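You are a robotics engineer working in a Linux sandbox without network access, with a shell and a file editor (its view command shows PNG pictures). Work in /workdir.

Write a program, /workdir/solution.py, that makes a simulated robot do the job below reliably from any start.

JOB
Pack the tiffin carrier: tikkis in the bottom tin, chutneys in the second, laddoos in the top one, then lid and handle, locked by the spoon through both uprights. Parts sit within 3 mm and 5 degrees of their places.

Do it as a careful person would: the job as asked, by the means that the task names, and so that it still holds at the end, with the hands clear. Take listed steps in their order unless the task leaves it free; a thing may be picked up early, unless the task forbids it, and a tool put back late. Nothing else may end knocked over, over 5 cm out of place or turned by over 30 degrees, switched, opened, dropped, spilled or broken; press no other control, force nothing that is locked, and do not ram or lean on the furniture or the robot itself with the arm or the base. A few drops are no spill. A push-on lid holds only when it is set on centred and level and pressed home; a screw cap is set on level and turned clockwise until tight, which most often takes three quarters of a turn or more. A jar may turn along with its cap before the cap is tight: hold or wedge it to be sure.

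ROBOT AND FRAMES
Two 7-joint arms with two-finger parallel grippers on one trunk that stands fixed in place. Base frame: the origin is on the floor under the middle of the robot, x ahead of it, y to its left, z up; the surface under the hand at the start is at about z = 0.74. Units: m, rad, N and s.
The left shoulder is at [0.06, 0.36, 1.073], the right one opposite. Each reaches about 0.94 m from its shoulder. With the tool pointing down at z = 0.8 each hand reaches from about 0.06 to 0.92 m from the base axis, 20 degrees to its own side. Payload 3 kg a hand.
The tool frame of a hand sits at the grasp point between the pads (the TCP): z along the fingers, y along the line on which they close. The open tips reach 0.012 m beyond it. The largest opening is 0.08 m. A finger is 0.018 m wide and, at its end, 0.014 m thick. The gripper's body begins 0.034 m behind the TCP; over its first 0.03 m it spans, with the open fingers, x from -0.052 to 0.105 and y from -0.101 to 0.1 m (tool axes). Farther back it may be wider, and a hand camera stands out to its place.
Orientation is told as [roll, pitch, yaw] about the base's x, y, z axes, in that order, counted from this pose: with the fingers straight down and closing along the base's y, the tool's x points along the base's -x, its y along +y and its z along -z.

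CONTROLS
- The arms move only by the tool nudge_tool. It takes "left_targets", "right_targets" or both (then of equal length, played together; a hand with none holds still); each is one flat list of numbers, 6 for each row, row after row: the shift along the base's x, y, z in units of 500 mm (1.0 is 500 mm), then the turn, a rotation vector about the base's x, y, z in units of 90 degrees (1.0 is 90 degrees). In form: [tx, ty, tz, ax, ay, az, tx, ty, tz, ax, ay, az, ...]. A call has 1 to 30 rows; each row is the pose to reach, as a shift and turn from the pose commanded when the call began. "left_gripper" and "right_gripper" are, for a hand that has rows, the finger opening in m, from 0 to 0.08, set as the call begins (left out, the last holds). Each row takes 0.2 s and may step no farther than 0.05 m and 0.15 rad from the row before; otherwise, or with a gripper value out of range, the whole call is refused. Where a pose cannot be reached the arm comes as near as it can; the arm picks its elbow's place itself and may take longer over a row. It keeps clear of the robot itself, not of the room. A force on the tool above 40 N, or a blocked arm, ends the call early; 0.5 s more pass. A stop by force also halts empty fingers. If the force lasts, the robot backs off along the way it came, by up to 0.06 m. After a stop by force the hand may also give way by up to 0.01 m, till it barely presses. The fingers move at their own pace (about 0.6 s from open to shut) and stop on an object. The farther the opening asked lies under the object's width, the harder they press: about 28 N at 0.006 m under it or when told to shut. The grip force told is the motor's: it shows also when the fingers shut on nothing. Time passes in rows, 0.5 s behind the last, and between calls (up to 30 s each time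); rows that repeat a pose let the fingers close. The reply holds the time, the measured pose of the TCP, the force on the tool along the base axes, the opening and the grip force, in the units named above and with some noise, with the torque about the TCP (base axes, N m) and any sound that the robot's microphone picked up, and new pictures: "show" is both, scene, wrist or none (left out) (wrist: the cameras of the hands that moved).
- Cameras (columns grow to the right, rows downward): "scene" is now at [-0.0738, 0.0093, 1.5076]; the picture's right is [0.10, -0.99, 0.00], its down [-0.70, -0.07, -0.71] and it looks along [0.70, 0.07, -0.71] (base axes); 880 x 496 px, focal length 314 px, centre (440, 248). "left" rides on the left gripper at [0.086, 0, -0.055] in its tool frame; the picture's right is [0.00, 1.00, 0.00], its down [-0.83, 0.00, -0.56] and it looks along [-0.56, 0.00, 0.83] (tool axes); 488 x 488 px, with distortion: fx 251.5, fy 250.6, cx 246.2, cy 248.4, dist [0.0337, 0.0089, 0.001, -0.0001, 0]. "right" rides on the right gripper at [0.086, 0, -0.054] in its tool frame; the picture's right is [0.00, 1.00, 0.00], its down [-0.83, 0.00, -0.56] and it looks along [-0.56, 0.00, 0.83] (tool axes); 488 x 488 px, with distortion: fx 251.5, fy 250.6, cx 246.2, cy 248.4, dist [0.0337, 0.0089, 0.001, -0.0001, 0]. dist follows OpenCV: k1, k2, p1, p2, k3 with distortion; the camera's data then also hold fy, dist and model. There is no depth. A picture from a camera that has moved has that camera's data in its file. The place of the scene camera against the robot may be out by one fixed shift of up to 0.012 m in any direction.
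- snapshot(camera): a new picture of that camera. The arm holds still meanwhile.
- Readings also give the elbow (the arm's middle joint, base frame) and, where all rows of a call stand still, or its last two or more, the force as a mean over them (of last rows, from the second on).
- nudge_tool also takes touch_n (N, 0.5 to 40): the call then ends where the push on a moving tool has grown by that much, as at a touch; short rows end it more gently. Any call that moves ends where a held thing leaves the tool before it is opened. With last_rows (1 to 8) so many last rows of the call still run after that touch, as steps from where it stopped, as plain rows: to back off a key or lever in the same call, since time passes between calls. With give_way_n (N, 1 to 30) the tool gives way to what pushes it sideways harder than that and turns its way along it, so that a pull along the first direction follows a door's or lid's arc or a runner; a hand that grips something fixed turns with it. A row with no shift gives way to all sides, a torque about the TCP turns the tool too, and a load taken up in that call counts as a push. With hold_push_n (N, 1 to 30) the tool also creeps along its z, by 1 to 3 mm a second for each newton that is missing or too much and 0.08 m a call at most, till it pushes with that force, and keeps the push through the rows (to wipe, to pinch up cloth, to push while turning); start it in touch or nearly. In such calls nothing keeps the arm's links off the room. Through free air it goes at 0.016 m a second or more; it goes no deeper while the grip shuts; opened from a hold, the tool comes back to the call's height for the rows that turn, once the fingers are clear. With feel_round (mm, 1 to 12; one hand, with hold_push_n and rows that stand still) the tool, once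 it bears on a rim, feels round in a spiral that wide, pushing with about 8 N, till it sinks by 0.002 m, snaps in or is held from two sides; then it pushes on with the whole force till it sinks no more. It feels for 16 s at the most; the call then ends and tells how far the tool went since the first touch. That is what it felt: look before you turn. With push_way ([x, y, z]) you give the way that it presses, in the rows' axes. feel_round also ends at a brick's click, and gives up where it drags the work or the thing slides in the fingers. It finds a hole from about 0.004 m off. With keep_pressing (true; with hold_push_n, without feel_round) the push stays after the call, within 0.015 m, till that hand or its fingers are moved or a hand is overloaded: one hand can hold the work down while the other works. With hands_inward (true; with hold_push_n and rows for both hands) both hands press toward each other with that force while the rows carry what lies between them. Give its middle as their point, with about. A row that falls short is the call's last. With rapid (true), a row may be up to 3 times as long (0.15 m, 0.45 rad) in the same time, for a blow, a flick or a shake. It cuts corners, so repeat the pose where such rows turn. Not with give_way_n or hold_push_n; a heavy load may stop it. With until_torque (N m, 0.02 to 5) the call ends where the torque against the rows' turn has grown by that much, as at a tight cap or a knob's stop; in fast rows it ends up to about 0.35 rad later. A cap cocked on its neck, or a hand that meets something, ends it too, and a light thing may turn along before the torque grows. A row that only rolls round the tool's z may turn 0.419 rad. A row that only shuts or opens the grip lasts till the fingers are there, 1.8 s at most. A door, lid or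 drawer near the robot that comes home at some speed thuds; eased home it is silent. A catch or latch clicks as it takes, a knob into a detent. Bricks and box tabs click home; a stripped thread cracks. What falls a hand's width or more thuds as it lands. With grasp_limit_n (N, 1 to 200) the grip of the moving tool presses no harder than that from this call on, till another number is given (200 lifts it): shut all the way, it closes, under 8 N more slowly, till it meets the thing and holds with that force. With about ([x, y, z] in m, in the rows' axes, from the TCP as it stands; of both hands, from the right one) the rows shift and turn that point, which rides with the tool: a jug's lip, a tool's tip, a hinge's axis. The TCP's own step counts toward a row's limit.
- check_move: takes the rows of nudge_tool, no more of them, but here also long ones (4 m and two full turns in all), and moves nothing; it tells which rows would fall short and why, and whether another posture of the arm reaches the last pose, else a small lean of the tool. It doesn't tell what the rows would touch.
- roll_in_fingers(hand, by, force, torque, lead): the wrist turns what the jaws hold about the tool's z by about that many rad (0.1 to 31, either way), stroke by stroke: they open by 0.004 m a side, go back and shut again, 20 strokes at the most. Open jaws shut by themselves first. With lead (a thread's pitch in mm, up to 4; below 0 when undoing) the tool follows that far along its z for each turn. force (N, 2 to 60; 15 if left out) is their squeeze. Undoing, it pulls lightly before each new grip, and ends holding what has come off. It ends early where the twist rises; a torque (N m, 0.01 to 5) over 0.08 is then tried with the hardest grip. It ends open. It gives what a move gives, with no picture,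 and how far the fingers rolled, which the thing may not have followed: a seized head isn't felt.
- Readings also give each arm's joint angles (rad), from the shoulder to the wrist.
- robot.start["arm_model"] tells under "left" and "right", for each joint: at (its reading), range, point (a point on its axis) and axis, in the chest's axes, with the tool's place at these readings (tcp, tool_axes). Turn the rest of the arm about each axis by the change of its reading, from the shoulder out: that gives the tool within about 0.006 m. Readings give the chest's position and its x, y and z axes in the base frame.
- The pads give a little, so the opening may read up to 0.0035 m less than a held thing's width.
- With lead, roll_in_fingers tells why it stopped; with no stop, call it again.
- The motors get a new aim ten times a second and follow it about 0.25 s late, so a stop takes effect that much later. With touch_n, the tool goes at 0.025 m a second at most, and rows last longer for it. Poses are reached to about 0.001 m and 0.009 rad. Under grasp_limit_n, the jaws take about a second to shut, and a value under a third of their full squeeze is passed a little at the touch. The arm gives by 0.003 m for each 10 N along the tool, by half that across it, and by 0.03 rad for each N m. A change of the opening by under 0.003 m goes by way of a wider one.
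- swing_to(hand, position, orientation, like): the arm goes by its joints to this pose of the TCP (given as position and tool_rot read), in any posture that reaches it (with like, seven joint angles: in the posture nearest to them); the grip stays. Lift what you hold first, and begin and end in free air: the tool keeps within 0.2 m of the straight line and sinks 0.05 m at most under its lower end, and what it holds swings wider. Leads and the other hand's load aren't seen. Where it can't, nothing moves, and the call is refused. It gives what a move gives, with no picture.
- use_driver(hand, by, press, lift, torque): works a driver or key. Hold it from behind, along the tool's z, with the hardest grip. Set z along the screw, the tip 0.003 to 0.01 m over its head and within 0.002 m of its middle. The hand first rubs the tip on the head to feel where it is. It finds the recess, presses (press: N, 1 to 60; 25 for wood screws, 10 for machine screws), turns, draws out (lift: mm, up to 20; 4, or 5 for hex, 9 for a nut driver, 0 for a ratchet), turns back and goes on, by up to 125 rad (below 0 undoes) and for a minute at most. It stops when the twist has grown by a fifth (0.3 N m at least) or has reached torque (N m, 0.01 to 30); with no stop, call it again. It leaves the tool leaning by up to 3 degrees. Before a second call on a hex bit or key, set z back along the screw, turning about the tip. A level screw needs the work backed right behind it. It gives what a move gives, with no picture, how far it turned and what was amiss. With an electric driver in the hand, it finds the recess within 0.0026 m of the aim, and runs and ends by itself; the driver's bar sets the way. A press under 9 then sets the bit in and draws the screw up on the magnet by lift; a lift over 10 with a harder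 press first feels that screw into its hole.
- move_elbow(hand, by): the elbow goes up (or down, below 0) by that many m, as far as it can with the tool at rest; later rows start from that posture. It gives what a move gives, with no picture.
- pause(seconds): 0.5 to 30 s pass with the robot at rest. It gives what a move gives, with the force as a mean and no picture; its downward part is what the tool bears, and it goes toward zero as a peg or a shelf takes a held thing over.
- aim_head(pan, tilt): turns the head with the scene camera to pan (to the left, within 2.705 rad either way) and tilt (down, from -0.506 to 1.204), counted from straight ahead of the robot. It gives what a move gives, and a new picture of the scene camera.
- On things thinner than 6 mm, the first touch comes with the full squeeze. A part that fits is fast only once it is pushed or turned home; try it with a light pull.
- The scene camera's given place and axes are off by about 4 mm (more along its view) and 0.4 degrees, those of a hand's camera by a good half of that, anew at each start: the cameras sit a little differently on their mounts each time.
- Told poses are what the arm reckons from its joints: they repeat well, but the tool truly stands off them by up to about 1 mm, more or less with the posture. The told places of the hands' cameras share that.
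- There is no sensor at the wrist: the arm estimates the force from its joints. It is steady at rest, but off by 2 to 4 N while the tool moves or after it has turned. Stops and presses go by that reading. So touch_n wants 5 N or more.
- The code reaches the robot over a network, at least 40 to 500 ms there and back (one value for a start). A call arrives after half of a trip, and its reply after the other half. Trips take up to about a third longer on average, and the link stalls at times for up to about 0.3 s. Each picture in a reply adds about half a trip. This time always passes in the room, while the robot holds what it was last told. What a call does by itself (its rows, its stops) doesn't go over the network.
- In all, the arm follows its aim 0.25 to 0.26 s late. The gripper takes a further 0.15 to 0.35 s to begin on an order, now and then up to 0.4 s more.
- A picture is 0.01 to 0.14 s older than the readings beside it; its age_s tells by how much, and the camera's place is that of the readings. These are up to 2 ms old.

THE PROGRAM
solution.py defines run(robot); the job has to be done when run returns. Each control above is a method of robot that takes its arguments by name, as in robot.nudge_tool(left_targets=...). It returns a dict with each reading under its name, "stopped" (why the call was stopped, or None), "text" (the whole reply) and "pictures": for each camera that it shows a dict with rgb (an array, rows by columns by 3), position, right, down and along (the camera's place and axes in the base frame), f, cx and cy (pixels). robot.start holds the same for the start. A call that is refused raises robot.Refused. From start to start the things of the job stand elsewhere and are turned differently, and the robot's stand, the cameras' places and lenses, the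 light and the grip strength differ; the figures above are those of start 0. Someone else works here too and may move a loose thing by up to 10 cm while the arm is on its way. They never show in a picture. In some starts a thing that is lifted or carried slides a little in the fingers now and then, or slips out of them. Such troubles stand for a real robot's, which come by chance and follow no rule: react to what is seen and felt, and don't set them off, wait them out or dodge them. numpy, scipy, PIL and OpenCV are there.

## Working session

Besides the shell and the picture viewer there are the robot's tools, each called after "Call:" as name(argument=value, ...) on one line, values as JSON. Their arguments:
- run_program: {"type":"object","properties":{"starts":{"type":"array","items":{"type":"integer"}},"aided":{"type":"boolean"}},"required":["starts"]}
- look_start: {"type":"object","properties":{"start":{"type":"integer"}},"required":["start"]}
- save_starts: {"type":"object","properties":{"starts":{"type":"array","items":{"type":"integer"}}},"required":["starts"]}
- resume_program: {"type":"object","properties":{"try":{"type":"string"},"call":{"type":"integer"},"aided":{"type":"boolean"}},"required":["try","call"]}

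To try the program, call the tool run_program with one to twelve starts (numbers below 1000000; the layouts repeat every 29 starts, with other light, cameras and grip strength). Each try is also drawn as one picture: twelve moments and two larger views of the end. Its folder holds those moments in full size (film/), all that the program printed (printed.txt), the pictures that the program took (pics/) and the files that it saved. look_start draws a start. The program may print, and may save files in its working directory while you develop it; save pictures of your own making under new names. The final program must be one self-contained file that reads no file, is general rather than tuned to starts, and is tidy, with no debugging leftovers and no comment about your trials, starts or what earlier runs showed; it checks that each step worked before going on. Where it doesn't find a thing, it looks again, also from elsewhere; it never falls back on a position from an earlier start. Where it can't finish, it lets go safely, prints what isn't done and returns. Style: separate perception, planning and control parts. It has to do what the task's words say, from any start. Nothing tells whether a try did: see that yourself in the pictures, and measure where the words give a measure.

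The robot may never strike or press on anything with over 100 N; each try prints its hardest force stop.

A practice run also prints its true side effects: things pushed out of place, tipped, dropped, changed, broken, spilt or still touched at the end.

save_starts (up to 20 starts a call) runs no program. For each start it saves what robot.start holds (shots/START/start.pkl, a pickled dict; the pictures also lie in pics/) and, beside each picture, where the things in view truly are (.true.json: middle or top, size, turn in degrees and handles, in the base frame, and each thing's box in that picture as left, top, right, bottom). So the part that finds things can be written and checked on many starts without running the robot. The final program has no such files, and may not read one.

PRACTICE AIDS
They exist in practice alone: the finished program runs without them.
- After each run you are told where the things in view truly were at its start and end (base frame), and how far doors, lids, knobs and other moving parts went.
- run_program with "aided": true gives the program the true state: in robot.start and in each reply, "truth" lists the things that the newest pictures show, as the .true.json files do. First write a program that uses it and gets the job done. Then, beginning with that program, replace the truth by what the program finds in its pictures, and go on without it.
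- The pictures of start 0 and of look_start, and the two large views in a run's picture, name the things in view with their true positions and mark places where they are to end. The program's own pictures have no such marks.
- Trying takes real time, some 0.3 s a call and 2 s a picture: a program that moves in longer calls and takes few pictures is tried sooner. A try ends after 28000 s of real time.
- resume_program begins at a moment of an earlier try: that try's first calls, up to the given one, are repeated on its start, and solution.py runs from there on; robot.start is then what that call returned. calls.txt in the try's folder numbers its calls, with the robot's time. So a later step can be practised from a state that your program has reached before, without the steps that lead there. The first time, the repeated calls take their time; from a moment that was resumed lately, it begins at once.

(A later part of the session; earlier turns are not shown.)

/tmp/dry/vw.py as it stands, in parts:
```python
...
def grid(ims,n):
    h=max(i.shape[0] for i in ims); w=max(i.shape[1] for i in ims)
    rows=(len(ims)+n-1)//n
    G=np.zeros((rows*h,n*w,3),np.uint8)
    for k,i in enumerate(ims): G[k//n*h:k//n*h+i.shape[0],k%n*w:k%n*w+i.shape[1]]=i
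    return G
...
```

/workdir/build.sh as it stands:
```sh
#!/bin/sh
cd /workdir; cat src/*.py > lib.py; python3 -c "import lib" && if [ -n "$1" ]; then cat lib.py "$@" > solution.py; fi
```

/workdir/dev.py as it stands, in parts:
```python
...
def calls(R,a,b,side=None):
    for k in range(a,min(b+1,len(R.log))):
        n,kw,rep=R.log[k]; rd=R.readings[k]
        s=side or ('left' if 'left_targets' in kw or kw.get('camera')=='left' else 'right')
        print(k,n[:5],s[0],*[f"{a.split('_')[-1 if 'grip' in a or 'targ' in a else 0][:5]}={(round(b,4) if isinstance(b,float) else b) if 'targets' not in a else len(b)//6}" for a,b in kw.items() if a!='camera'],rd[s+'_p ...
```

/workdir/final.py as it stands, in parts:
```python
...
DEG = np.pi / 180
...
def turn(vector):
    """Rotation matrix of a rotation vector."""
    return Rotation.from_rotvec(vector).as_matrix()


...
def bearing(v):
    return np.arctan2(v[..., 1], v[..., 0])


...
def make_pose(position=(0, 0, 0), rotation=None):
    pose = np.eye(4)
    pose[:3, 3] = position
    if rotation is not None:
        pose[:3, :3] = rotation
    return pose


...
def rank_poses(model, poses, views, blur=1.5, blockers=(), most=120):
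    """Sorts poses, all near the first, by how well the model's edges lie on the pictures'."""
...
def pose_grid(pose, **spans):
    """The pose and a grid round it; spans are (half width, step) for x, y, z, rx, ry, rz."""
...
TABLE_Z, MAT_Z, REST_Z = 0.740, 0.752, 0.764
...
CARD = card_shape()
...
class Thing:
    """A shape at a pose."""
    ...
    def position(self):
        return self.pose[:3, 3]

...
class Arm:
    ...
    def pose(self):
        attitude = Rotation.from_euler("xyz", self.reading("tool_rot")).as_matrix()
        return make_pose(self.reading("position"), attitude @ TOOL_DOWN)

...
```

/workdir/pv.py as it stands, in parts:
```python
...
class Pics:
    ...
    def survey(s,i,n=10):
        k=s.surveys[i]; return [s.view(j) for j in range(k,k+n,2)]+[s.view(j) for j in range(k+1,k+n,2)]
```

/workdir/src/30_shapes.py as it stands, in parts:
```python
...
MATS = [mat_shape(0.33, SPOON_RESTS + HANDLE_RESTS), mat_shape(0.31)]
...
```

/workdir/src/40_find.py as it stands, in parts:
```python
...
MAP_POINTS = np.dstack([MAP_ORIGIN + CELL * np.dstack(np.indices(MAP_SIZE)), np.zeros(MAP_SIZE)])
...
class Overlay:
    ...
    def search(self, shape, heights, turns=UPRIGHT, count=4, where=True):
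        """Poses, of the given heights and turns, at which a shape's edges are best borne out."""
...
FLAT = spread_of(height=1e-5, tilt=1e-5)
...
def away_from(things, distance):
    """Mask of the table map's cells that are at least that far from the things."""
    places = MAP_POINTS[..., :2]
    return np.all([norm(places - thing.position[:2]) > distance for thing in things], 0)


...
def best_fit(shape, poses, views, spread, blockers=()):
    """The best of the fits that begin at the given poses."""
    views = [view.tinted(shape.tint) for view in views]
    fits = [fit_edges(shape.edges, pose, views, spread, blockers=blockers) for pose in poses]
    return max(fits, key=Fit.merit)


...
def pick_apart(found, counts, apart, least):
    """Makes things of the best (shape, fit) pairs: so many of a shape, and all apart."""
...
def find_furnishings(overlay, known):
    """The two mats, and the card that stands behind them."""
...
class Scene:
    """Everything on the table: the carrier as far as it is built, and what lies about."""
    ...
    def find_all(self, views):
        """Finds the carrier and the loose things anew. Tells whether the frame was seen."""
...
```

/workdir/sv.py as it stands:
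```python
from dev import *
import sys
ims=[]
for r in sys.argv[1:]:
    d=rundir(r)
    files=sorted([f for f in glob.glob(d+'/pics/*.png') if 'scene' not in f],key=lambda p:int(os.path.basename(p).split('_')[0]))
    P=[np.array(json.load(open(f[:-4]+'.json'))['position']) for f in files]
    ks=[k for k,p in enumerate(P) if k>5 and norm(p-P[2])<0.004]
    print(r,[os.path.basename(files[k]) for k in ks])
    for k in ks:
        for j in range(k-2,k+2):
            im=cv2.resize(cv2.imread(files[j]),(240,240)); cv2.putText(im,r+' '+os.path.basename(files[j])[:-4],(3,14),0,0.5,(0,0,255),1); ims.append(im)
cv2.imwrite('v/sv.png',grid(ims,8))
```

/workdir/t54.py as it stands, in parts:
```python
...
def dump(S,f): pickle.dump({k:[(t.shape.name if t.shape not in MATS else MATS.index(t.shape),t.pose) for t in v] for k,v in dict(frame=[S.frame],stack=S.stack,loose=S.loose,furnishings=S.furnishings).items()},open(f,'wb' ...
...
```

Call:
run_program(starts=[882,911,922,923,924,926])

```text
start 882: the program ran to its end; ended at 847 s after 423 calls; force stops 0; side effects: none; picture: runs/054_start882/film.png
truly, at the start (base frame, m): tiffin frame middle [0.686, 0.027, 0.824], turned 97.0 degrees; tiffin tin middle [0.631, 0.205, 0.776], turned -91.0 degrees; tiffin tin middle [0.648, 0.39, 0.776], turned 126.0 degrees; tiffin tin middle [0.796, 0.202, 0.776], turned -91.0 degrees; shallow tiffin lid middle [0.845, 0.43, 0.761], turned 54.0 degrees; fried tikki middle [0.559, -0.039, 0.748], turned 23.0 degrees; laddoo middle [0.668, -0.146, 0.768], turned -90.0 degrees; fried tikki middle [0.541, -0.228, 0.755], turned 18.0 degrees; laddoo middle [0.672, -0.21, 0.768], turned -33.0 degrees; fried tikki middle [0.595, -0.298, 0.76], turned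 10.0 degrees; laddoo middle [0.668, -0.298, 0.768], turned -90.0 degrees; fried tikki middle [0.561, -0.368, 0.76], turned 19.0 degrees; laddoo middle [0.668, -0.374, 0.768], turned -90.0 degrees; mint chutney middle [0.747, -0.132, 0.768], turned -90.0 degrees; tamarind chutney middle [0.865, -0.047, 0.756], turned -134.0 degrees; carrying handle middle [0.75, -0.305, 0.787], turned -90.0 degrees
truly, at the end (base frame, m): tiffin frame middle [0.686, 0.027, 0.824], turned 97.0 degrees; tiffin tin middle [0.687, 0.027, 0.809], turned -136.0 degrees; tiffin tin middle [0.686, 0.027, 0.767], turned 58.0 degrees; tiffin tin middle [0.687, 0.027, 0.851], turned -87.0 degrees; shallow tiffin lid middle [0.686, 0.027, 0.878], turned 73.0 degrees; carrying handle middle [0.686, 0.028, 0.91], turned -83.0 degrees; locking spoon middle [0.689, 0.004, 0.889], turned -83.0 degrees; tin board middle [0.715, 0.286, 0.746], turned -91.0 degrees; food board middle [0.715, -0.26, 0.752], turned -90.0 degrees
The carrier is packed and locked.

start 911: the program ran to its end; ended at 1040 s after 482 calls; force stops 0; side effects: none; picture: runs/054_start911/film.png
truly, at the start (base frame, m): tiffin frame middle [0.686, 0.027, 0.824], turned 97.0 degrees; tiffin tin middle [0.631, 0.205, 0.776], turned -91.0 degrees; tiffin tin middle [0.648, 0.39, 0.776], turned 126.0 degrees; tiffin tin middle [0.796, 0.202, 0.776], turned -91.0 degrees; shallow tiffin lid middle [0.845, 0.43, 0.761], turned 54.0 degrees; fried tikki middle [0.559, -0.039, 0.748], turned 23.0 degrees; laddoo middle [0.668, -0.146, 0.768], turned -90.0 degrees; fried tikki middle [0.541, -0.228, 0.755], turned 18.0 degrees; laddoo middle [0.672, -0.21, 0.768], turned -33.0 degrees; fried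 tikki middle [0.595, -0.298, 0.76], turned 10.0 degrees; laddoo middle [0.668, -0.298, 0.768], turned -90.0 degrees; fried tikki middle [0.561, -0.368, 0.76], turned 19.0 degrees; laddoo middle [0.668, -0.374, 0.768], turned -90.0 degrees; mint chutney middle [0.747, -0.132, 0.768], turned -90.0 degrees; tamarind chutney middle [0.865, -0.047, 0.756], turned -134.0 degrees; carrying handle middle [0.75, -0.305, 0.787], turned -90.0 degrees
truly, at the end (base frame, m): tiffin frame middle [0.689, 0.027, 0.824], turned 99.0 degrees; tiffin tin middle [0.691, 0.026, 0.809], turned -136.0 degrees; tiffin tin middle [0.691, 0.026, 0.767], turned 62.0 degrees; tiffin tin middle [0.69, 0.026, 0.851], turned -85.0 degrees; shallow tiffin lid middle [0.69, 0.027, 0.878], turned 77.0 degrees; carrying handle middle [0.689, 0.027, 0.91], turned -80.0 degrees; locking spoon middle [0.692, 0.004, 0.889], turned -80.0 degrees; tin board middle [0.715, 0.286, 0.746], turned -91.0 degrees; food board middle [0.715, -0.26, 0.752], turned -90.0 degrees
Trouble: the fingers met something on their way to the mint chutney
Trouble: the spoon is not in the uprights
The carrier is packed and locked.

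start 922: the program ran to its end; ended at 487 s after 189 calls; force stops 0; side effects: none; picture: runs/054_start922/film.png
truly, at the start (base frame, m): tiffin frame middle [0.738, 0.039, 0.824], turned 84.0 degrees; tiffin tin middle [0.606, 0.215, 0.776], turned -90.0 degrees; tiffin tin middle [0.607, 0.38, 0.776], turned -90.0 degrees; tiffin tin middle [0.771, 0.214, 0.776], turned -90.0 degrees; shallow tiffin lid middle [0.792, 0.444, 0.761], turned -96.0 degrees; fried tikki middle [0.595, -0.146, 0.76], turned -90.0 degrees; laddoo middle [0.668, -0.146, 0.768], turned -90.0 degrees; fried tikki middle [0.563, -0.226, 0.76], turned 96.0 degrees; laddoo middle [0.668, -0.222, 0.768], turned -90.0 degrees; fried tikki middle [0.542, -0.303, 0.755], turned 4.0 degrees; laddoo middle [0.668, -0.298, 0.768], turned -90.0 degrees; fried tikki middle [0.569, -0.38, 0.76], turned 50.0 degrees; laddoo middle [0.674, -0.362, 0.768], turned -19.0 degrees; mint chutney middle [0.752, -0.176, 0.768], turned 148.0 degrees; tamarind chutney middle [0.852, -0.085, 0.765], turned -178.0 degrees; carrying handle middle [0.75, -0.305, 0.787], turned -90.0 degrees
truly, at the end (base frame, m): tiffin frame middle [0.738, 0.039, 0.824], turned 84.0 degrees; tiffin tin middle [0.606, 0.215, 0.776], turned -90.0 degrees; tiffin tin middle [0.607, 0.38, 0.776], turned -90.0 degrees; tiffin tin middle [0.771, 0.214, 0.776], turned -90.0 degrees; shallow tiffin lid middle [0.792, 0.444, 0.761], turned -96.0 degrees; fried tikki middle [0.595, -0.146, 0.76], turned -90.0 degrees; laddoo middle [0.668, -0.146, 0.768], turned -90.0 degrees; fried tikki middle [0.563, -0.226, 0.76], turned 96.0 degrees; laddoo middle [0.668, -0.222, 0.768], turned -90.0 degrees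; fried tikki middle [0.542, -0.303, 0.755], turned 4.0 degrees; laddoo middle [0.668, -0.298, 0.768], turned -90.0 degrees; fried tikki middle [0.569, -0.38, 0.76], turned 50.0 degrees; laddoo middle [0.674, -0.362, 0.768], turned -19.0 degrees; mint chutney middle [0.752, -0.176, 0.768], turned 148.0 degrees; tamarind chutney middle [0.852, -0.085, 0.765], turned -178.0 degrees; carrying handle middle [0.75, -0.305, 0.787], turned -90.0 degrees
Trouble: a mat is not to be seen
Trouble: a mat is not to be seen
Trouble: a mat is not to be seen
Trouble: a mat is not to be seen
Trouble: a mat is not to be seen
Trouble: a mat is not to be seen
Trouble: a mat is not to be seen
Not done; not in place: tikki, tikki, tikki, tikki, mint chutney, tamarind chutney, laddoo, laddoo, laddoo, laddoo, tin, tin, tin, lid, handle, spoon

start 923: the program ran to its end; ended at 860 s after 425 calls; force stops 0; side effects: none; picture: runs/054_start923/film.png
truly, at the start (base frame, m): tiffin frame middle [0.747, 0.128, 0.824], turned -107.0 degrees; tiffin tin middle [0.636, 0.331, 0.776], turned -85.0 degrees; tiffin tin middle [0.605, 0.545, 0.776], turned -29.0 degrees; tiffin tin middle [0.8, 0.344, 0.776], turned -85.0 degrees; shallow tiffin lid middle [0.804, 0.601, 0.759], turned 145.0 degrees; fried tikki middle [0.612, 0.069, 0.748], turned -40.0 degrees; laddoo middle [0.662, -0.031, 0.768], turned -145.0 degrees; fried tikki middle [0.593, -0.134, 0.76], turned -63.0 degrees; laddoo middle [0.661, -0.146, 0.768], turned -83.0 degrees; fried tikki middle [0.598, -0.23, 0.76], turned 17.0 degrees; laddoo middle [0.662, -0.197, 0.768], turned 106.0 degrees; fried tikki middle [0.571, -0.308, 0.76], turned -146.0 degrees; laddoo middle [0.679, -0.297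, 0.768], turned -83.0 degrees; mint chutney middle [0.726, -0.023, 0.768], turned 98.0 degrees; tamarind chutney middle [0.83, -0.038, 0.768], turned -171.0 degrees; carrying handle middle [0.753, -0.218, 0.787], turned -83.0 degrees
truly, at the end (base frame, m): tiffin frame middle [0.615, 0.064, 0.824], turned -90.0 degrees; tiffin tin middle [0.616, 0.064, 0.809], turned -155.0 degrees; tiffin tin middle [0.616, 0.064, 0.767], turned -120.0 degrees; tiffin tin middle [0.615, 0.064, 0.851], turned -148.0 degrees; shallow tiffin lid middle [0.614, 0.064, 0.878], turned 146.0 degrees; carrying handle middle [0.616, 0.064, 0.91], turned -91.0 degrees; locking spoon middle [0.615, 0.04, 0.889], turned -90.0 degrees; food board middle [0.712, -0.178, 0.752], turned -83.0 degrees
The carrier is packed and locked.

start 924: the program ran to its end; ended at 1139 s after 540 calls; force stops 0; side effects: none; picture: runs/054_start924/film.png
truly, at the start (base frame, m): tiffin frame middle [0.615, 0.131, 0.824], turned -174.0 degrees; tiffin tin middle [0.61, 0.312, 0.776], turned -92.0 degrees; tiffin tin middle [0.607, 0.495, 0.776], turned -82.0 degrees; tiffin tin middle [0.775, 0.306, 0.776], turned -92.0 degrees; shallow tiffin lid middle [0.782, 0.471, 0.761], turned -92.0 degrees; fried tikki middle [0.578, 0.013, 0.757], turned 177.0 degrees; laddoo middle [0.667, 0.034, 0.757], turned 169.0 degrees; fried tikki middle [0.562, -0.105, 0.76], turned -7.0 degrees; laddoo middle [0.668, -0.122, 0.768], turned -90.0 degrees; fried tikki middle [0.589, -0.178, 0.76], turned -141.0 degrees; laddoo middle [0.668, -0.198, 0.768], turned -90.0 degrees; fried tikki middle [0.595, -0.274, 0.76], turned 60.0 degrees; laddoo middle [0.674, -0.258, 0.768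], turned -109.0 degrees; mint chutney middle [0.778, -0.004, 0.768], turned -75.0 degrees; tamarind chutney middle [0.856, -0.022, 0.768], turned -166.0 degrees; carrying handle middle [0.75, -0.205, 0.787], turned -90.0 degrees
truly, at the end (base frame, m): tiffin frame middle [0.605, 0.116, 0.824], turned -90.0 degrees; tiffin tin middle [0.606, 0.116, 0.851], turned -128.0 degrees; tiffin tin middle [0.606, 0.115, 0.809], turned -167.0 degrees; tiffin tin middle [0.606, 0.116, 0.767], turned -161.0 degrees; shallow tiffin lid middle [0.605, 0.116, 0.878], turned -136.0 degrees; carrying handle middle [0.606, 0.116, 0.91], turned -90.0 degrees; locking spoon middle [0.606, 0.092, 0.889], turned -90.0 degrees; food board middle [0.715, -0.16, 0.752], turned -90.0 degrees; tin board middle [0.696, 0.391, 0.746], turned -92.0 degrees
Trouble: the left arm was stopped in row 8 (left hand): the held thing left the tool; the commanded pose is now the measured one
Trouble: the left arm was stopped in row 8 (left hand): the held thing left the tool; the commanded pose is now the measured one
The carrier is packed and locked.

start 926: the program ran to its end; ended at 1177 s after 542 calls; force stops 0; side effects: none; picture: runs/054_start926/film.png
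truly, at the start (base frame, m): tiffin frame middle [0.834, 0.054, 0.824], turned 76.0 degrees; tiffin tin middle [0.626, 0.27, 0.776], turned -95.0 degrees; tiffin tin middle [0.636, 0.498, 0.776], turned 80.0 degrees; tiffin tin middle [0.79, 0.255, 0.776], turned -95.0 degrees; shallow tiffin lid middle [0.839, 0.443, 0.761], turned -35.0 degrees; fried tikki middle [0.554, -0.028, 0.748], turned 109.0 degrees; laddoo middle [0.675, 0.019, 0.758], turned -20.0 degrees; fried tikki middle [0.593, -0.178, 0.76], turned -42.0 degrees; laddoo middle [0.666, -0.181, 0.768], turned -92.0 degrees; fried tikki middle [0.558, -0.267, 0.76], turned -144.0 degrees; laddoo middle [0.663, -0.257, 0.768], turned -92.0 degrees; fried tikki middle [0.555, -0.357, 0.76], turned 135.0 degrees; laddoo middle [0.66, -0.333, 0.768], turned -92.0 degrees; mint chutney middle [0.748, -0.094, 0.768], turned -92.0 degrees; tamarind chutney middle [0.83, -0.097, 0.768], turned -92.0 degrees; carrying handle middle [0.745, -0.267, 0.787], turned -92.0 degrees
truly, at the end (base frame, m): tiffin frame middle [0.603, 0.094, 0.824], turned 90.0 degrees; tiffin tin middle [0.603, 0.093, 0.851], turned -104.0 degrees; tiffin tin middle [0.604, 0.093, 0.767], turned -4.0 degrees; tiffin tin middle [0.604, 0.094, 0.809], turned -158.0 degrees; shallow tiffin lid middle [0.603, 0.094, 0.878], turned -29.0 degrees; carrying handle middle [0.603, 0.093, 0.91], turned -90.0 degrees; locking spoon middle [0.602, 0.07, 0.889], turned -90.0 degrees; food board middle [0.711, -0.22, 0.752], turned -92.0 degrees; tin board middle [0.716, 0.345, 0.746], turned -95.0 degrees
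Trouble: the right arm was stopped in row 5 (right hand): the held thing left the tool; the commanded pose is now the measured one
Trouble: the right arm was stopped in row 5 (right hand): the held thing left the tool; the commanded pose is now the measured one
Trouble: the left arm was stopped in row 7 (left hand): the held thing left the tool; the commanded pose is now the measured one
The carrier is packed and locked.
```

```bash
cd /workdir; cp final.py final_v5.py; grep -hv '|' o1.txt o2.txt | grep -v 'left \[\] short \[\]\|arccos' | cut -c1-170; cat mt2.py; cat pv.py; grep -n -i 'mat' src/00_head.py src/30_shapes.py | head -20; grep -n 'def ' src/40_find.py; sed -n '/^def find_mat/,/^def [a-z_]*(/p' src/40_find.py
```

```text
   FIRED right empty [ 0.86 -0.05  0.85] lean 42 [ 0.33 -1.    0.25] -> [-0.11 -0.03  0.1 ] low 0.065 -> 0.084 model 0.085 stray 0.020 down -0.016
   no left empty [0.89 0.08 0.86] lean 33 [ 0.64 -0.91  0.55] -> [ 0.64 -0.91  0.55] low 0.110 -> 0.110 model 0.126 stray 0.000 down 0.000
   FIRED right held [ 0.63 -0.05  0.85] lean 36 [-0.7  -0.63  0.07] -> [-0.78  0.02  0.02] low 0.103 -> 0.089 model 0.090 stray 0.004 down -0.002
24 292 calls 101s frame [0.616 0.064] left [] short [(271, 'left', np.float64(0.002))] lim [1.6  0.47 1.92 0.36 1.86 0.42 0.37] sw 23 elbow -0.41 wrist -0.50 wall -0.72 s
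   no right held [ 0.59 -0.13  0.85] lean 30 [ 0.14  0.33 -0.22] -> [ 0.14  0.33 -0.22] low 0.122 -> 0.122 model 0.135 stray 0.000 down 0.000
28 276 calls 64s frame [0.604 0.128] left ['spoon'] short [] lim [1.67 0.42 1.73 0.46 2.08 0.17 0.47] sw 22 elbow -0.39 wrist -0.48 wall -0.71 swings 10
   FIRED right held [ 0.62 -0.05  0.86] lean 39 [-0.63 -1.08  0.17] -> [-0.87 -0.04  0.01] low 0.116 -> 0.078 model 0.078 stray 0.018 down -0.014
   no right held [ 0.6  -0.15  0.84] lean 26 [ 0.03  0.89 -0.09] -> [ 0.03  0.89 -0.09] low 0.128 -> 0.128 model 0.147 stray 0.000 down 0.000
from pv import *
import sys
lib.print=lambda *a:None
sup=[]; pa=lib.pick_apart
def spy(found,*a):
    if found and found[0][0] in MATS+[CARD]: sup.append(round(float(max(f.support for _,f in found)),2))
    return pa(found,*a)
lib.pick_apart=spy
class Done(Exception): pass
ff=lib.find_furnishings
def f2(*a):
    t=time.time(); r=ff(*a); raise Done(r,time.time()-t)
lib.find_furnishings=f2
for d in sys.argv[1:]:
    if '046' in d: V=[v for v in Run(d).views() if v.k>0]
    else: V=Pics(d).survey(0)
    sup.clear()
    try: Scene().find_all(V)
    except Done as e: builtins.print(d[-3:],[((MATS+[CARD]).index(t.shape),*t.position[:2].round(3).tolist()) for t in e.args[0]],sup,round(e.args[1]),flush=True)
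from dev import *
import builtins
d0=startd(1)
class Pics:
    def __init__(s,r):
        s.d=rundir(r); s.files=sorted([f for f in glob.glob(s.d+'/pics/*.png') if 'scene' not in f],key=lambda p:int(os.path.basename(p).split('_')[0]))
        s.n=[int(os.path.basename(f).split('_')[0]) for f in s.files]; s.side=[f[:-4].split('_')[-1] for f in s.files]
        P=[np.array(json.load(open(f[:-4]+'.json'))['position']) for f in s.files]
        s.surveys=[k for k,p in enumerate(P) if k>1 and norm(p-P[2])<0.004]; s.err=None
        f=s.d+'/mount.pkl'
        if not os.path.exists(f): pickle.dump({c:calibrate_mount([s.view(k) for k in range(2,12) if s.side[k]==c]) for c in('left','right')},open(f,'wb'))
        s.err=pickle.load(open(f,'rb'))
    def view(s,k,w=0.0799):
        c=s.side[k]; mount=inverse(tool_of(d0,c))@camera_pose(d0['pictures'][c]); p=pic(s.files[k]); v=View(p,camera_pose(p)@inverse(mount),w); v.side=c
        if s.err: v.correct(s.err[c])
        return v
    def survey(s,i,n=10):
        k=s.surveys[i]; return [s.view(j) for j in range(k,k+n,2)]+[s.view(j) for j in range(k+1,k+n,2)]
src/00_head.py:6:Poses are 4x4 matrices in the base frame; units are m, rad and N.
src/00_head.py:38:    """Rotation matrix of a rotation vector."""
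src/00_head.py:39:    return Rotation.from_rotvec(vector).as_matrix()
src/00_head.py:42:def turn_vector(matrix):
src/00_head.py:43:    return Rotation.from_matrix(matrix).as_rotvec()
src/30_shapes.py:8:TABLE_Z, MAT_Z, REST_Z = 0.740, 0.752, 0.764
src/30_shapes.py:203:def mat_shape(width, rests=()):
src/30_shapes.py:204:    """A mat, with the wooden rests that are fixed on it."""
src/30_shapes.py:208:    solids.append(Box((-0.155, -width / 2, 0), (0.155, width / 2, MAT_Z - TABLE_Z)))
src/30_shapes.py:209:    return Shape("mat", solids, plate_model([outline], 0.012 * Z, 0.006, sign=-1))
src/30_shapes.py:244:MATS = [mat_shape(0.33, SPOON_RESTS + HANDLE_RESTS), mat_shape(0.31)]
19:def cells_of(points, finer=1):
25:def peaks(scores, count, apart):
37:    def __init__(self, views, explained=(), area=None):
47:    def spectrum(self, z):
64:    def search(self, shape, heights, turns=UPRIGHT, count=4, where=True):
84:    def patches(self, tint, z, count, where):
98:def spread_of(shift=0.01, height=0.005, tilt=0.1, yaw=0.2):
108:def away_from(things, distance):
114:def nearest_views(views, point, count, blockers=()):
119:def best_fit(shape, poses, views, spread, blockers=()):
126:def leanings(pose, angles, count):
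132:def pick_apart(found, counts, apart, least):
144:def seat(frame, level):
149:def fit_vessel(shape, pose, views, blockers=()):
157:def find_frame(overlay, stack, last):
175:def find_vessels(overlay, counts, known, heights, turns=UPRIGHT, where=True):
188:def find_furnishings(overlay, known):
207:def likeness(shape, pose, views, known):
217:def find_tool(overlay, shape, known, heights, rolls=()):
237:def find_food(overlay, counts, z, known, where, least=0.58):
257:def find_upturned(overlay, shape, floors, known, where):
267:def follow(thing, views, blockers, spread, shaded=False):
287:def fit_in_hand(shape, in_hand, tool, views, blockers=()):
302:    def model(eye):
313:def find_on_stack(scene, views):
318:    def best_of(grid, spread):
340:def levelled(pose, z=None):
348:    def __init__(self):
354:    def find_all(self, views):
388:    def unexplained(self, views):
392:    def find_lost_pot(self, overlay, floors, where):
401:    def find_uprights(self, views, top):
411:    def count_packed(self, overlay):
428:    def move_carrier(self, pose):
436:    def things(self):
440:    def besides(self, *left_out):
443:    def loose_ones(self, *shapes):
446:    def missing(self, *shapes):
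451:    def blockers(self, thing=None):
456:    def floor_z(self, points):
465:    def working_area(self, inset):
474:    def level_ground(self, radius):
479:    def lay_flat(self, food):
482:    def rest(self, thing):
495:    def menu(self):
498:    def lacking(self):
503:    def tin_floor(self):
509:    def arrived(self):
515:    def tip_of(self, spoon):
519:    def is_seated(self, part):
```

```bash
cd /workdir; sed -n 1,142p src/40_find.py; sed -n 186,206p src/40_find.py; sed -n 352,390p src/40_find.py; sed -n 203,210p src/30_shapes.py; sed -n '/^def plate_model/,/^def [a-z_]*(/p' src/30_shapes.py; cat > mt3.py <<'E'
from pv import *
import sys
lib.print=lambda *a:None
pa=lib.pick_apart
def spy(found,*a):
    if found and found[0][0] in MATS: builtins.print([(MATS.index(s),f.pose[:2,3].round(3).tolist(),round(bearing(f.pose[:3,0])/DEG),round(float(f.support),2)) for s,f in found])
    return pa(found,*a)
lib.pick_apart=spy
class Done(Exception): pass
ff=lib.find_furnishings
def f2(*a):
    pickle.dump([(t.shape.name,t.pose) for t in a[1]],open('known.pkl','wb')); raise Done(ff(*a))
lib.find_furnishings=f2
P=Pics(sys.argv[1]); V=P.survey(0)
try: Scene().find_all(V)
except Done as e: pass
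cv2.imwrite('v/m.png',grid([cv2.resize(cv2.imread(f),(380,380)) for f in P.files[2:12]],5))
E
python3 mt3.py 054/922
```

```text
# ============================================================================
# Perception: finding the things
# ============================================================================

CELL, MAP_ORIGIN, MAP_SIZE = 0.002, np.array([0.36, -0.66]), (400, 768)
MAP_POINTS = np.dstack([MAP_ORIGIN + CELL * np.dstack(np.indices(MAP_SIZE)), np.zeros(MAP_SIZE)])
UPRIGHT = [np.eye(3)]
LEANING, STEEP = ([turn(tilt * DEG * heading(way)) for tilt in tilts
                   for way in ticks(0, 2 * np.pi, 12 / max(tilt, 1))[1:]]
                  for tilts in [(0, 11, 22, 33, 44), (55, 66, 77)])
FLOORS = np.r_[ticks(TABLE_Z, REST_Z, 0.0061),  # the table, the mats and their rests
               TABLE_Z + SEAT_HEIGHTS[4] + ticks(-0.006, 0.006, 0.006)]  # the lid
FALLEN_TOOLS = [  # a shape, the heights at which it may lie, and its rolls there in degrees
    (HANDLE, FLOORS, (-18, 0, 18)), (HANDLE, FLOORS + PLATE_HALF, (88, 104, 120)),
    (SPOON, FLOORS, (0,)), (SPOON, FLOORS + 0.009, (-75, -60, -45, -30, 30, 45, 60, 75))]


def cells_of(points, finer=1):
    """Index of the table map's cell under each point; the map's border stands for beyond."""
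    return tuple(((points[..., k] - MAP_ORIGIN[k]) * (finer / CELL) + 0.5).astype(int)
                 .clip(0, finer * MAP_SIZE[k] - 1) for k in (0, 1))


def peaks(scores, count, apart):
    """The highest cells of a table map that lie apart, each with its place and score."""
    scores = scores.astype(np.float32)
    for _ in range(count):
        cell = np.unravel_index(scores.argmax(), MAP_SIZE)
        yield cell, MAP_ORIGIN + CELL * np.array(cell), scores[cell]
        cv2.circle(scores, (int(cell[1]), int(cell[0])), round(apart / CELL), -1e9, -1)


class Overlay:
    """Several views laid over one another on level planes, to search the whole table."""

    def __init__(self, views, explained=(), area=None):
        """The edges of the explained things are left out, and those seen beyond an area."""
        self.views, self._spectra, self.edges = views, {}, []
        for view in views:
            strength, rays = view.edge_rays([visible_edges(thing.shape.edges, thing.pose, view)
                                             for thing in explained])
            if area is not None:
                strength = strength * area[cells_of(view.at_height(rays[0], TABLE_Z))]
            self.edges.append((strength, rays))

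    def spectrum(self, z):
        """Fourier transform of the views' edges on a plane, as doubled-angle complex numbers."""
        if z not in self._spectra:
            field, voters = np.zeros(MAP_SIZE, np.complex64), np.zeros(MAP_SIZE, np.float32)
            for view, (strength, rays) in zip(self.views, self.edges):
                if view.eye[2] > z + 0.05:
                    a, b = view.at_height(rays, z)
                    way = (b - a) @ [1, 1j, 0]
                    np.add.at(field, cells_of((a + b) / 2), strength * (way / abs(way)) ** 2
                              * np.minimum(abs(way) / CELL, 1))
                    shown = view.shows(MAP_POINTS[4::8, 4::8] + z * Z)
                    voters += np.kron(shown, np.ones((8, 8), bool))
            field[[0, -1]] = field[:, [0, -1]] = 0
            field = ndimage.gaussian_filter(field, 0.9) / (voters + 1.5)
            self._spectra[z] = fft.fft2(field)
        return self._spectra[z]

    def search(self, shape, heights, turns=UPRIGHT, count=4, where=True):
        """Poses, of the given heights and turns, at which a shape's edges are best borne out."""
        best, choice = np.zeros(MAP_SIZE), np.zeros((*MAP_SIZE, 2), int)
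        for which, rotation in enumerate(turns):
            edges = moved_edges(make_pose(rotation=rotation), shape.edges((50 * Z - X) @ rotation))
            edges = edges[np.abs(edges[:, 5]) < 0.5]
            layers, stencils = np.rint(edges[:, 2] / 0.003).astype(int), {}
            for layer in set(layers):
                part, stencil = edges[layers == layer], np.zeros(MAP_SIZE, np.complex64)
                np.add.at(stencil, tuple(np.rint(part[:, :2] / CELL).astype(int).T),
                          (part[:, 3:5] @ [1, 1j]) ** 2)
                stencils[layer] = fft.fft2(stencil).conj()
            for k, z in enumerate(heights):
                scores = fft.ifft2(sum(self.spectrum(round(z + 0.003 * layer, 3)) * stencil
                                       for layer, stencil in stencils.items())).real
                choice[scores > best] = k, which
                best = np.maximum(best, scores)
        return [make_pose((*place, heights[choice[cell][0]]), turns[choice[cell][1]])
                for cell, place, _ in peaks(best * where, count, 0.06)]

    def patches(self, tint, z, count, where):
        """Middles of the patches that have a colour in many of the views that show them."""
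        votes, voters = np.zeros(MAP_SIZE), np.zeros(MAP_SIZE)
        for view in self.views:
            pixels = cv2.resize(view.project(MAP_POINTS[2::5, 1::3] + z * Z), MAP_SIZE[::-1])
            free = view.sample(view.free, pixels) / 255
            votes += free * view.sample(view.tinted(tint).mask, pixels) / 255
            voters += free
        solid = (votes > 0.3 * np.maximum(voters, 2)).astype(np.uint8)
        depth = cv2.GaussianBlur(cv2.distanceTransform(solid, cv2.DIST_L2, 5), (0, 0), 1) * CELL
        return [np.array([*place, z]) for _, place, size in peaks(depth * where, count, 0.028)
                if size > 0.003]


def spread_of(shift=0.01, height=0.005, tilt=0.1, yaw=0.2):
    return [shift, shift, height, tilt, tilt, yaw]


FLAT = spread_of(height=1e-5, tilt=1e-5)
STANDING = spread_of(height=0.0005, tilt=0.01, yaw=0.05)
STANDING_FLAT = spread_of(height=0.0004, tilt=0.002, yaw=0.05)
LYING = spread_of(height=0.0002, tilt=0.001, yaw=0.001)


def away_from(things, distance):
    """Mask of the table map's cells that are at least that far from the things."""
    places = MAP_POINTS[..., :2]
    return np.all([norm(places - thing.position[:2]) > distance for thing in things], 0)


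def nearest_views(views, point, count, blockers=()):
    showing = [view for view in views if view.shows(point[None], blockers)[0]]
    return sorted(showing, key=lambda view: norm(view.eye - point))[:count]


def best_fit(shape, poses, views, spread, blockers=()):
    """The best of the fits that begin at the given poses."""
    views = [view.tinted(shape.tint) for view in views]
    fits = [fit_edges(shape.edges, pose, views, spread, blockers=blockers) for pose in poses]
    return max(fits, key=Fit.merit)


def leanings(pose, angles, count):
    """The pose, leaning by each of the angles to so many sides."""
    return [stepped(pose, np.r_[0, 0, 0, angle * heading(2 * np.pi * k / count)])
            for angle in angles for k in range(count)]


def pick_apart(found, counts, apart, least):
    """Makes things of the best (shape, fit) pairs: so many of a shape, and all apart."""
    things = []
    for shape, fit in sorted(found, key=lambda pair: -pair[1].support):
        if (fit.support > least and fit.count > 30
                and sum(thing.shape is shape for thing in things) < counts[shape]
                and all(norm(thing.position - fit.pose[:3, 3]) > apart for thing in things)):
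            things.append(Thing(shape, fit.pose))
            things[-1].fit = fit  # DBG
    return things



def find_furnishings(overlay, known):
    """The two mats, and the card that stands behind them."""
    things, yaws = [], [turn(yaw * DEG * Z) for yaw in range(-30, 31)]
    ahead = MAP_POINTS[..., 0]
    for _ in MATS:
        poses = overlay.search(MATS[0], [TABLE_Z], yaws, 6,
                               away_from(things, 0.35) & (ahead > 0.6) & (ahead < 0.9))
        poses += list(pose_grid(poses[0], x=(0.09, 0.018)))  # the table's edge may pass for a mat's
        found = [(shape, best_fit(shape, [pose @ make_pose(y * Y) for pose in poses for y in ys],
                                  overlay.views, FLAT, known))
                 for shape, ys in zip(MATS, [(0,), (-0.01, 0.01)])]
        things += pick_apart(found, dict.fromkeys(MATS, 1), 1.0, 0.35)
    grids = [pose_grid(pose, x=(0.009, 0.003), y=(0.15, 0.003))
             for pose in overlay.search(CARD, [TABLE_Z], yaws, 4, ahead > 0.89)]
    poses = [rank_poses(CARD.edges, grid, overlay.views)[0] for grid in grids]
    return things + pick_apart([(CARD, best_fit(CARD, poses, overlay.views, FLAT, known))],
                               {CARD: 1}, 0, 0.3)


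        self.loose, self.furnishings = [], []

    def find_all(self, views):
        """Finds the carrier and the loose things anew. Tells whether the frame was seen."""
        overlay, level = Overlay(views), len(self.stack)
        pose = find_frame(overlay, self.stack, self.frame)
        if pose is None:
            return False
        self.frame = self.frame or Thing(FRAME, pose)
        self.move_carrier(pose)
        self.loose = find_on_stack(self, nearest_views(views, seat(self.frame, level)[:3, 3], 6))
        self.loose += find_vessels(overlay, self.missing(TIN, LID), self.blockers(),
                                   ticks(TABLE_Z, MAT_Z, 0.007), where=away_from([self.frame], 0.1))
        if len(self.furnishings) <= len(MATS):
            self.furnishings = []
            self.furnishings = find_furnishings(overlay, self.things)
        heights = TABLE_Z + np.arange(0.006, max(0.07, SEAT_HEIGHTS[level] + 0.04), 0.009)
        for turns in (LEANING, STEEP):
            if any(self.missing(TIN, LID).values()):
                self.loose += find_vessels(self.unexplained(views), self.missing(TIN, LID),
                                           self.blockers(), heights, turns)
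        blockers = self.blockers()
        wanted = {shape: len(places) for menu in MENU[max(0, level - 1):]
                  for shape, places in menu.items()}
        outside = away_from(self.stack, TIN_RADIUS)
        self.loose += find_food(overlay, wanted, MAT_Z, blockers, outside)
        for shape, count in self.missing(HANDLE, SPOON).items():
            self.loose += find_tool(overlay, shape, blockers, [REST_Z]) if count else []
        for shape, heights, rolls in FALLEN_TOOLS:
            if self.missing(shape)[shape]:
                self.loose += find_tool(self.unexplained(views), shape, blockers, heights, rolls)
        self.loose += self.find_lost_pot(overlay, [TABLE_Z, MAT_Z], outside)
        for thing in self.loose:
            self.rest(thing)
        return True

    def unexplained(self, views):
        """What the views show in the working area besides the things that have been found."""
        return Overlay(views, self.things, self.working_area(-0.025) & self.level_ground(0.012))
def mat_shape(width, rests=()):
    """A mat, with the wooden rests that are fixed on it."""
    outline = [(0.155 * x, width / 2 * y, 0.006) for x, y in CLOCKWISE[::-1]]
    solids = [Box((x - 0.018, y - 0.004, 0), (x + 0.018, y + 0.004, REST_Z - TABLE_Z))
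              for x, y in rests]
    solids.append(Box((-0.155, -width / 2, 0), (0.155, width / 2, MAT_Z - TABLE_Z)))
    return Shape("mat", solids, plate_model([outline], 0.012 * Z, 0.006, sign=-1))

def plate_model(chains, thickness, spacing=0.002, sign=0):
    """A plate's silhouette as a function of the eye; the plate lies to the chains' left."""
    middle = np.vstack([chain_edges(np.array(chain, float), spacing, sign) for chain in chains])
    outward = np.cross(middle[:, 3:6], thickness)

    def silhouette(eye):
        sight, edges = eye - middle[:, :3], middle.copy()
        facing = np.sign(sight @ thickness)
        edges[:, :3] -= np.outer(facing * np.sign((outward * sight).sum(1)), thickness / 2)
        edges[:, 6] *= facing
        return edges

    return silhouette


class Shape:
    """What a kind of thing looks like and the room that it takes."""

    def __init__(self, name, solids, all_edges, tint=None):
        self.name, self.solids, self.all_edges, self.tint = name, solids, all_edges, tint
        self.skin = np.vstack([solid.skin() for solid in solids]).astype(np.float32)

    def hides(self, eye, points):
        return np.any([solid.hides(eye, points) for solid in self.solids], 0)

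    def edges(self, eye):
        edges = self.all_edges(eye)
        return edges[~self.hides(eye, edges[:, :3])]

    far_edges = edges

    def cross_edges(self, eye):
        edges = self.edges(eye)
        return edges[np.abs(edges[:, 3]) < 0.8]


def tin_shape(name, height):
[(0, [0.713, -0.262], 0, 0.59), (1, [0.689, 0.294], 0, 0.56)]
[(0, [0.689, 0.304], 0, 0.57), (1, [0.689, 0.294], 0, 0.56)]
```

View /workdir/v/m.png

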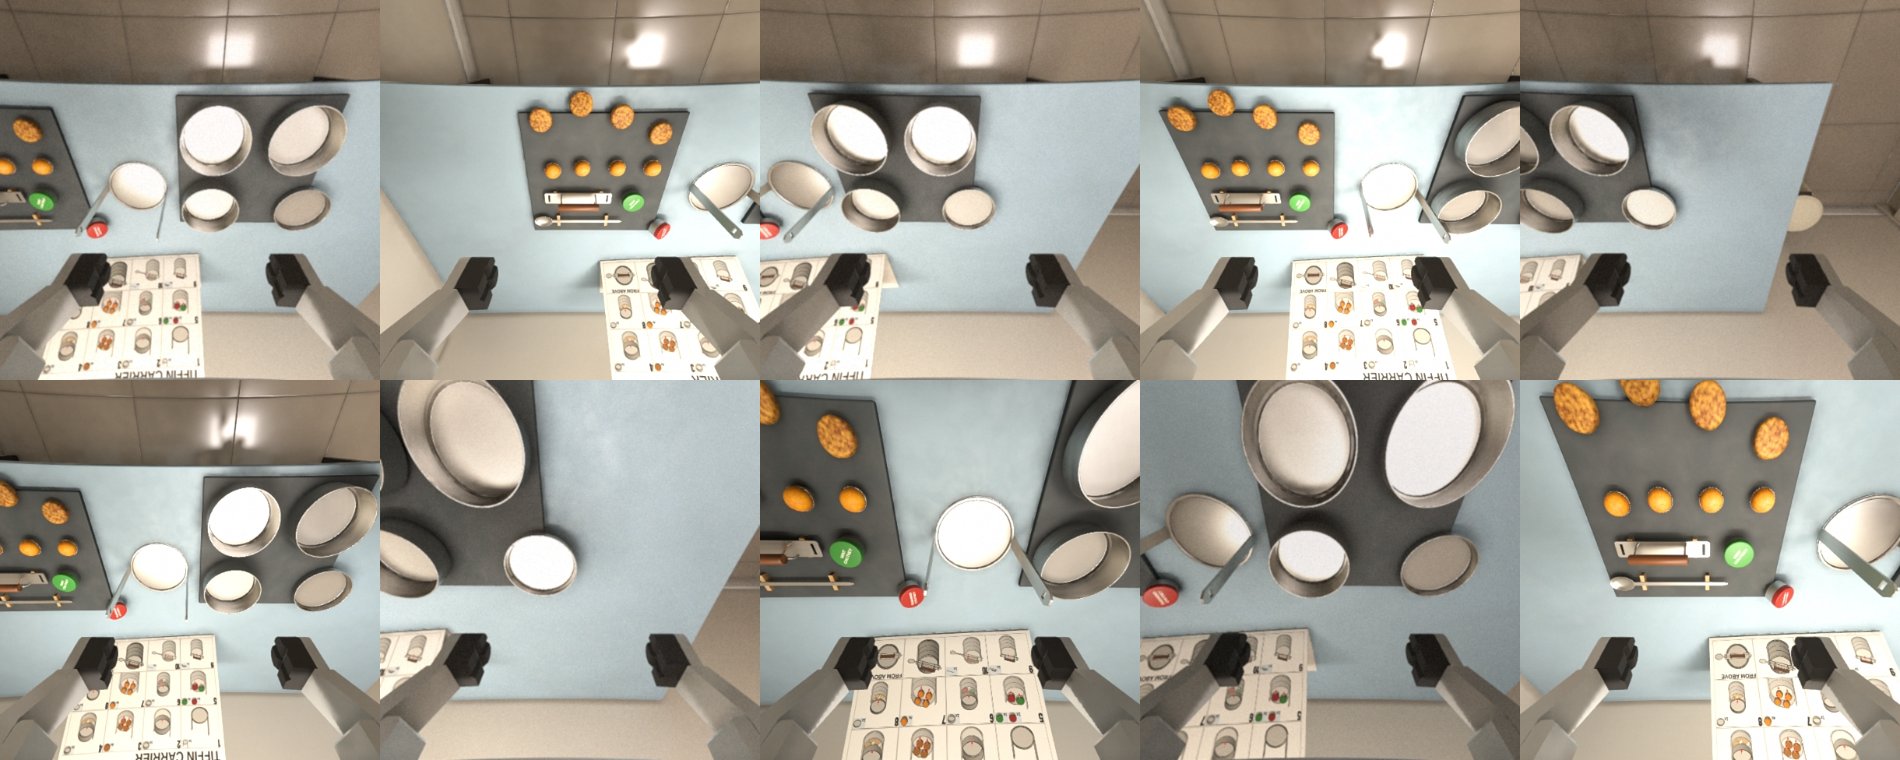

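```bash
cd /workdir; python3 - <<'E'
p='src/40_find.py'; s=open(p).read()
old=s[s.index('def find_furnishings'):s.index('def likeness')]
new='''def find_mats(overlay, known):
    """The two mats. They differ only a little in width, so they are told apart as a pair."""
    def fitted(shape, poses, asides):
        poses = [pose @ make_pose(aside * Y) for pose in poses for aside in asides]
        return shape, best_fit(shape, poses, overlay.views, FLAT, known)

    mats, ahead = [], MAP_POINTS[..., 0]
    for _ in MATS:
        poses = overlay.search(MATS[0], [TABLE_Z], ASKEW, 6,
                               away_from(mats, 0.35) & (ahead > 0.6) & (ahead < 0.9))
        poses += list(pose_grid(poses[0], x=(0.09, 0.018)))  # the table's edge may pass for a mat's
        found = [fitted(MATS[0], poses, (0,)), fitted(MATS[1], poses, (-0.01, 0.01))]
        mats += pick_apart(found, dict.fromkeys(MATS, 1), 1.0, 0.35)
    pairs = [[fitted(shape, [mat.pose], (-0.01, 0, 0.01)) for shape, mat in zip(order, mats)]
             for order in (MATS, MATS[::-1])]
    best = max(pairs, key=lambda pair: sum(fit.support for _, fit in pair))
    return [Thing(shape, fit.pose) for shape, fit in best]


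def find_card(overlay, known):
    """The card that stands behind the mats."""
    grids = [pose_grid(pose, x=(0.009, 0.003), y=(0.15, 0.003))
             for pose in overlay.search(CARD, [TABLE_Z], ASKEW, 4, MAP_POINTS[..., 0] > 0.89)]
    poses = [rank_poses(CARD.edges, grid, overlay.views)[0] for grid in grids]
    fit = best_fit(CARD, poses, overlay.views, FLAT, known)
    return pick_apart([(CARD, fit)], {CARD: 1}, 0, 0.3)


'''
s=s.replace(old,new)
s=s.replace("UPRIGHT = [np.eye(3)]\n","UPRIGHT, ASKEW = [np.eye(3)], [turn(yaw * DEG * Z) for yaw in range(-30, 31)]\n")
s=s.replace("self.furnishings = find_furnishings(overlay, self.things)","self.furnishings = find_mats(overlay, self.things) + find_card(overlay, self.things)")
open(p,'w').write(s)
E
grep -n 'ASKEW\|find_furn' src/*.py | cut -c1-110; ./build.sh; cat > mt4.py <<'E'
from pv import *
import sys
lib.print=lambda *a:None
class Done(Exception): pass
fm=lib.find_mats; info=[]
def mx(*a,**k):
    if len(a)==1 and isinstance(a[0],list) and len(a[0])==2 and isinstance(a[0][0],list): info[:]=[[round(float(f.support),2) for _,f in p] for p in a[0]]
    return builtins.max(*a,**k)
lib.max=mx
def f2(*a): raise Done(fm(*a))
lib.find_mats=f2
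for d in sys.argv[1:]:
    t0=time.time()
    try: Scene().find_all(Pics(d).survey(0))
    except Done as e: builtins.print(d,sorted((MATS.index(t.shape),*t.position[:2].round(3).tolist()) for t in e.args[0]),info,round(time.time()-t0),flush=True)
E
L=$(ls -d runs/054_* runs/05[01]_* runs/04[014589]_* | sed 's#runs/##; s#_start#/#' | sort -r); echo $L | wc -w
(OMP_NUM_THREADS=1 python3 mt4.py $(echo "$L" | awk 'NR%2') > m1.txt 2>&1 &); (OMP_NUM_THREADS=1 python3 mt4.py $(echo "$L" | awk 'NR%2==0') > m2.txt 2>&1 &)
python3 sv.py 054/911; python3 - <<'E'
for d in('runs/054_start911','runs/051_start881'):
    L=[l.split() for l in open(d+'/calls.txt')]
    for k in range(30,len(L)-1):
        if float(L[k+1][1])-float(L[k][1])>18 and L[k][3]=='snapshot' and L[k-1][3]=='snapshot': print(d,'; '.join(f'{l[0]} {l[1]} {l[3][:3]}' for l in L[k-27:k-12]))
E
```

```text
src/40_find.py:8:UPRIGHT, ASKEW = [np.eye(3)], [turn(yaw * DEG * Z) for yaw in range(-30, 31)]
src/40_find.py:196:        poses = overlay.search(MATS[0], [TABLE_Z], ASKEW, 6,
src/40_find.py:210:             for pose in overlay.search(CARD, [TABLE_Z], ASKEW, 4, MAP_POINTS[..., 0] > 0.8
54
054/911 ['225_left.png', '510_left.png']
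runs/054_start911 177 396.4 sna; 178 400.2 nud; 179 400.4 sna; 180 403.3 nud; 181 403.5 sna; 182 412.7 nud; 183 417.2 nud; 184 418.3 nud; 185 418.5 sna; 186 420.2 nud; 187 422.5 nud; 188 426.8 nud; 189 431.1 nud; 190 434.4 nud; 191 434.6 sna
runs/051_start881 87 179.9 nud; 88 182.5 nud; 89 182.5 sna; 90 190.1 nud; 91 190.1 sna; 92 191.6 nud; 93 194.2 nud; 94 196.0 nud; 95 198.4 nud; 96 200.0 pau; 97 201.1 nud; 98 203.1 nud; 99 206.2 nud; 100 209.8 nud; 101 209.9 sna
runs/051_start881 195 421.8 sna; 196 424.3 nud; 197 424.3 sna; 198 427.8 nud; 199 427.9 sna; 200 437.2 nud; 201 441.6 nud; 202 441.6 sna; 203 443.1 nud; 204 445.5 nud; 205 449.8 nud; 206 453.6 nud; 207 454.7 swi; 208 458.3 nud; 209 458.4 sna
```

View /workdir/v/sv.png

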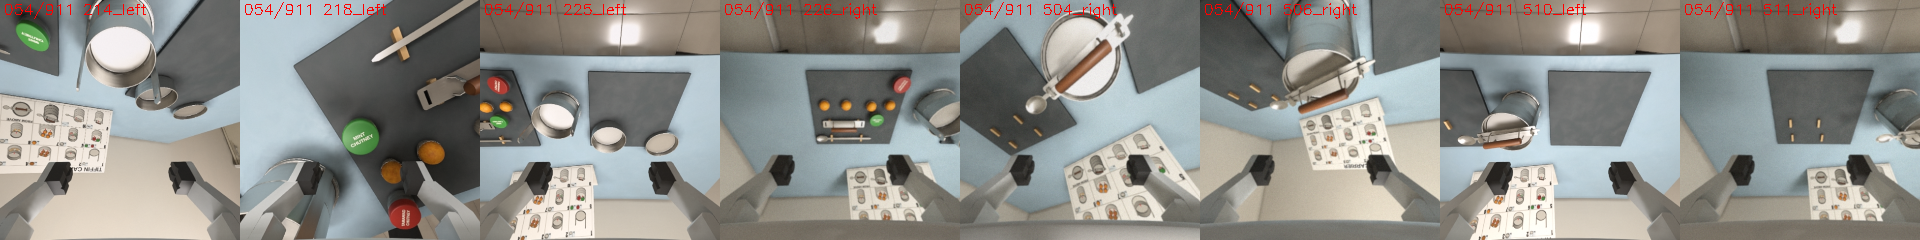

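```bash
cd /workdir; cat > solution.py <<'E'
import pickle
def run(robot):
    s=robot.start
    print('\n'.join(l for l in s['text'].split('\n') if not l.startswith(('right_','chest','head'))))
    pickle.dump({k:v for k,v in s.items() if k!='pictures'},open('state.pkl','wb'))
    robot.snapshot(camera='scene'); robot.snapshot(camera='right')
E
```

```text
(no output)
```

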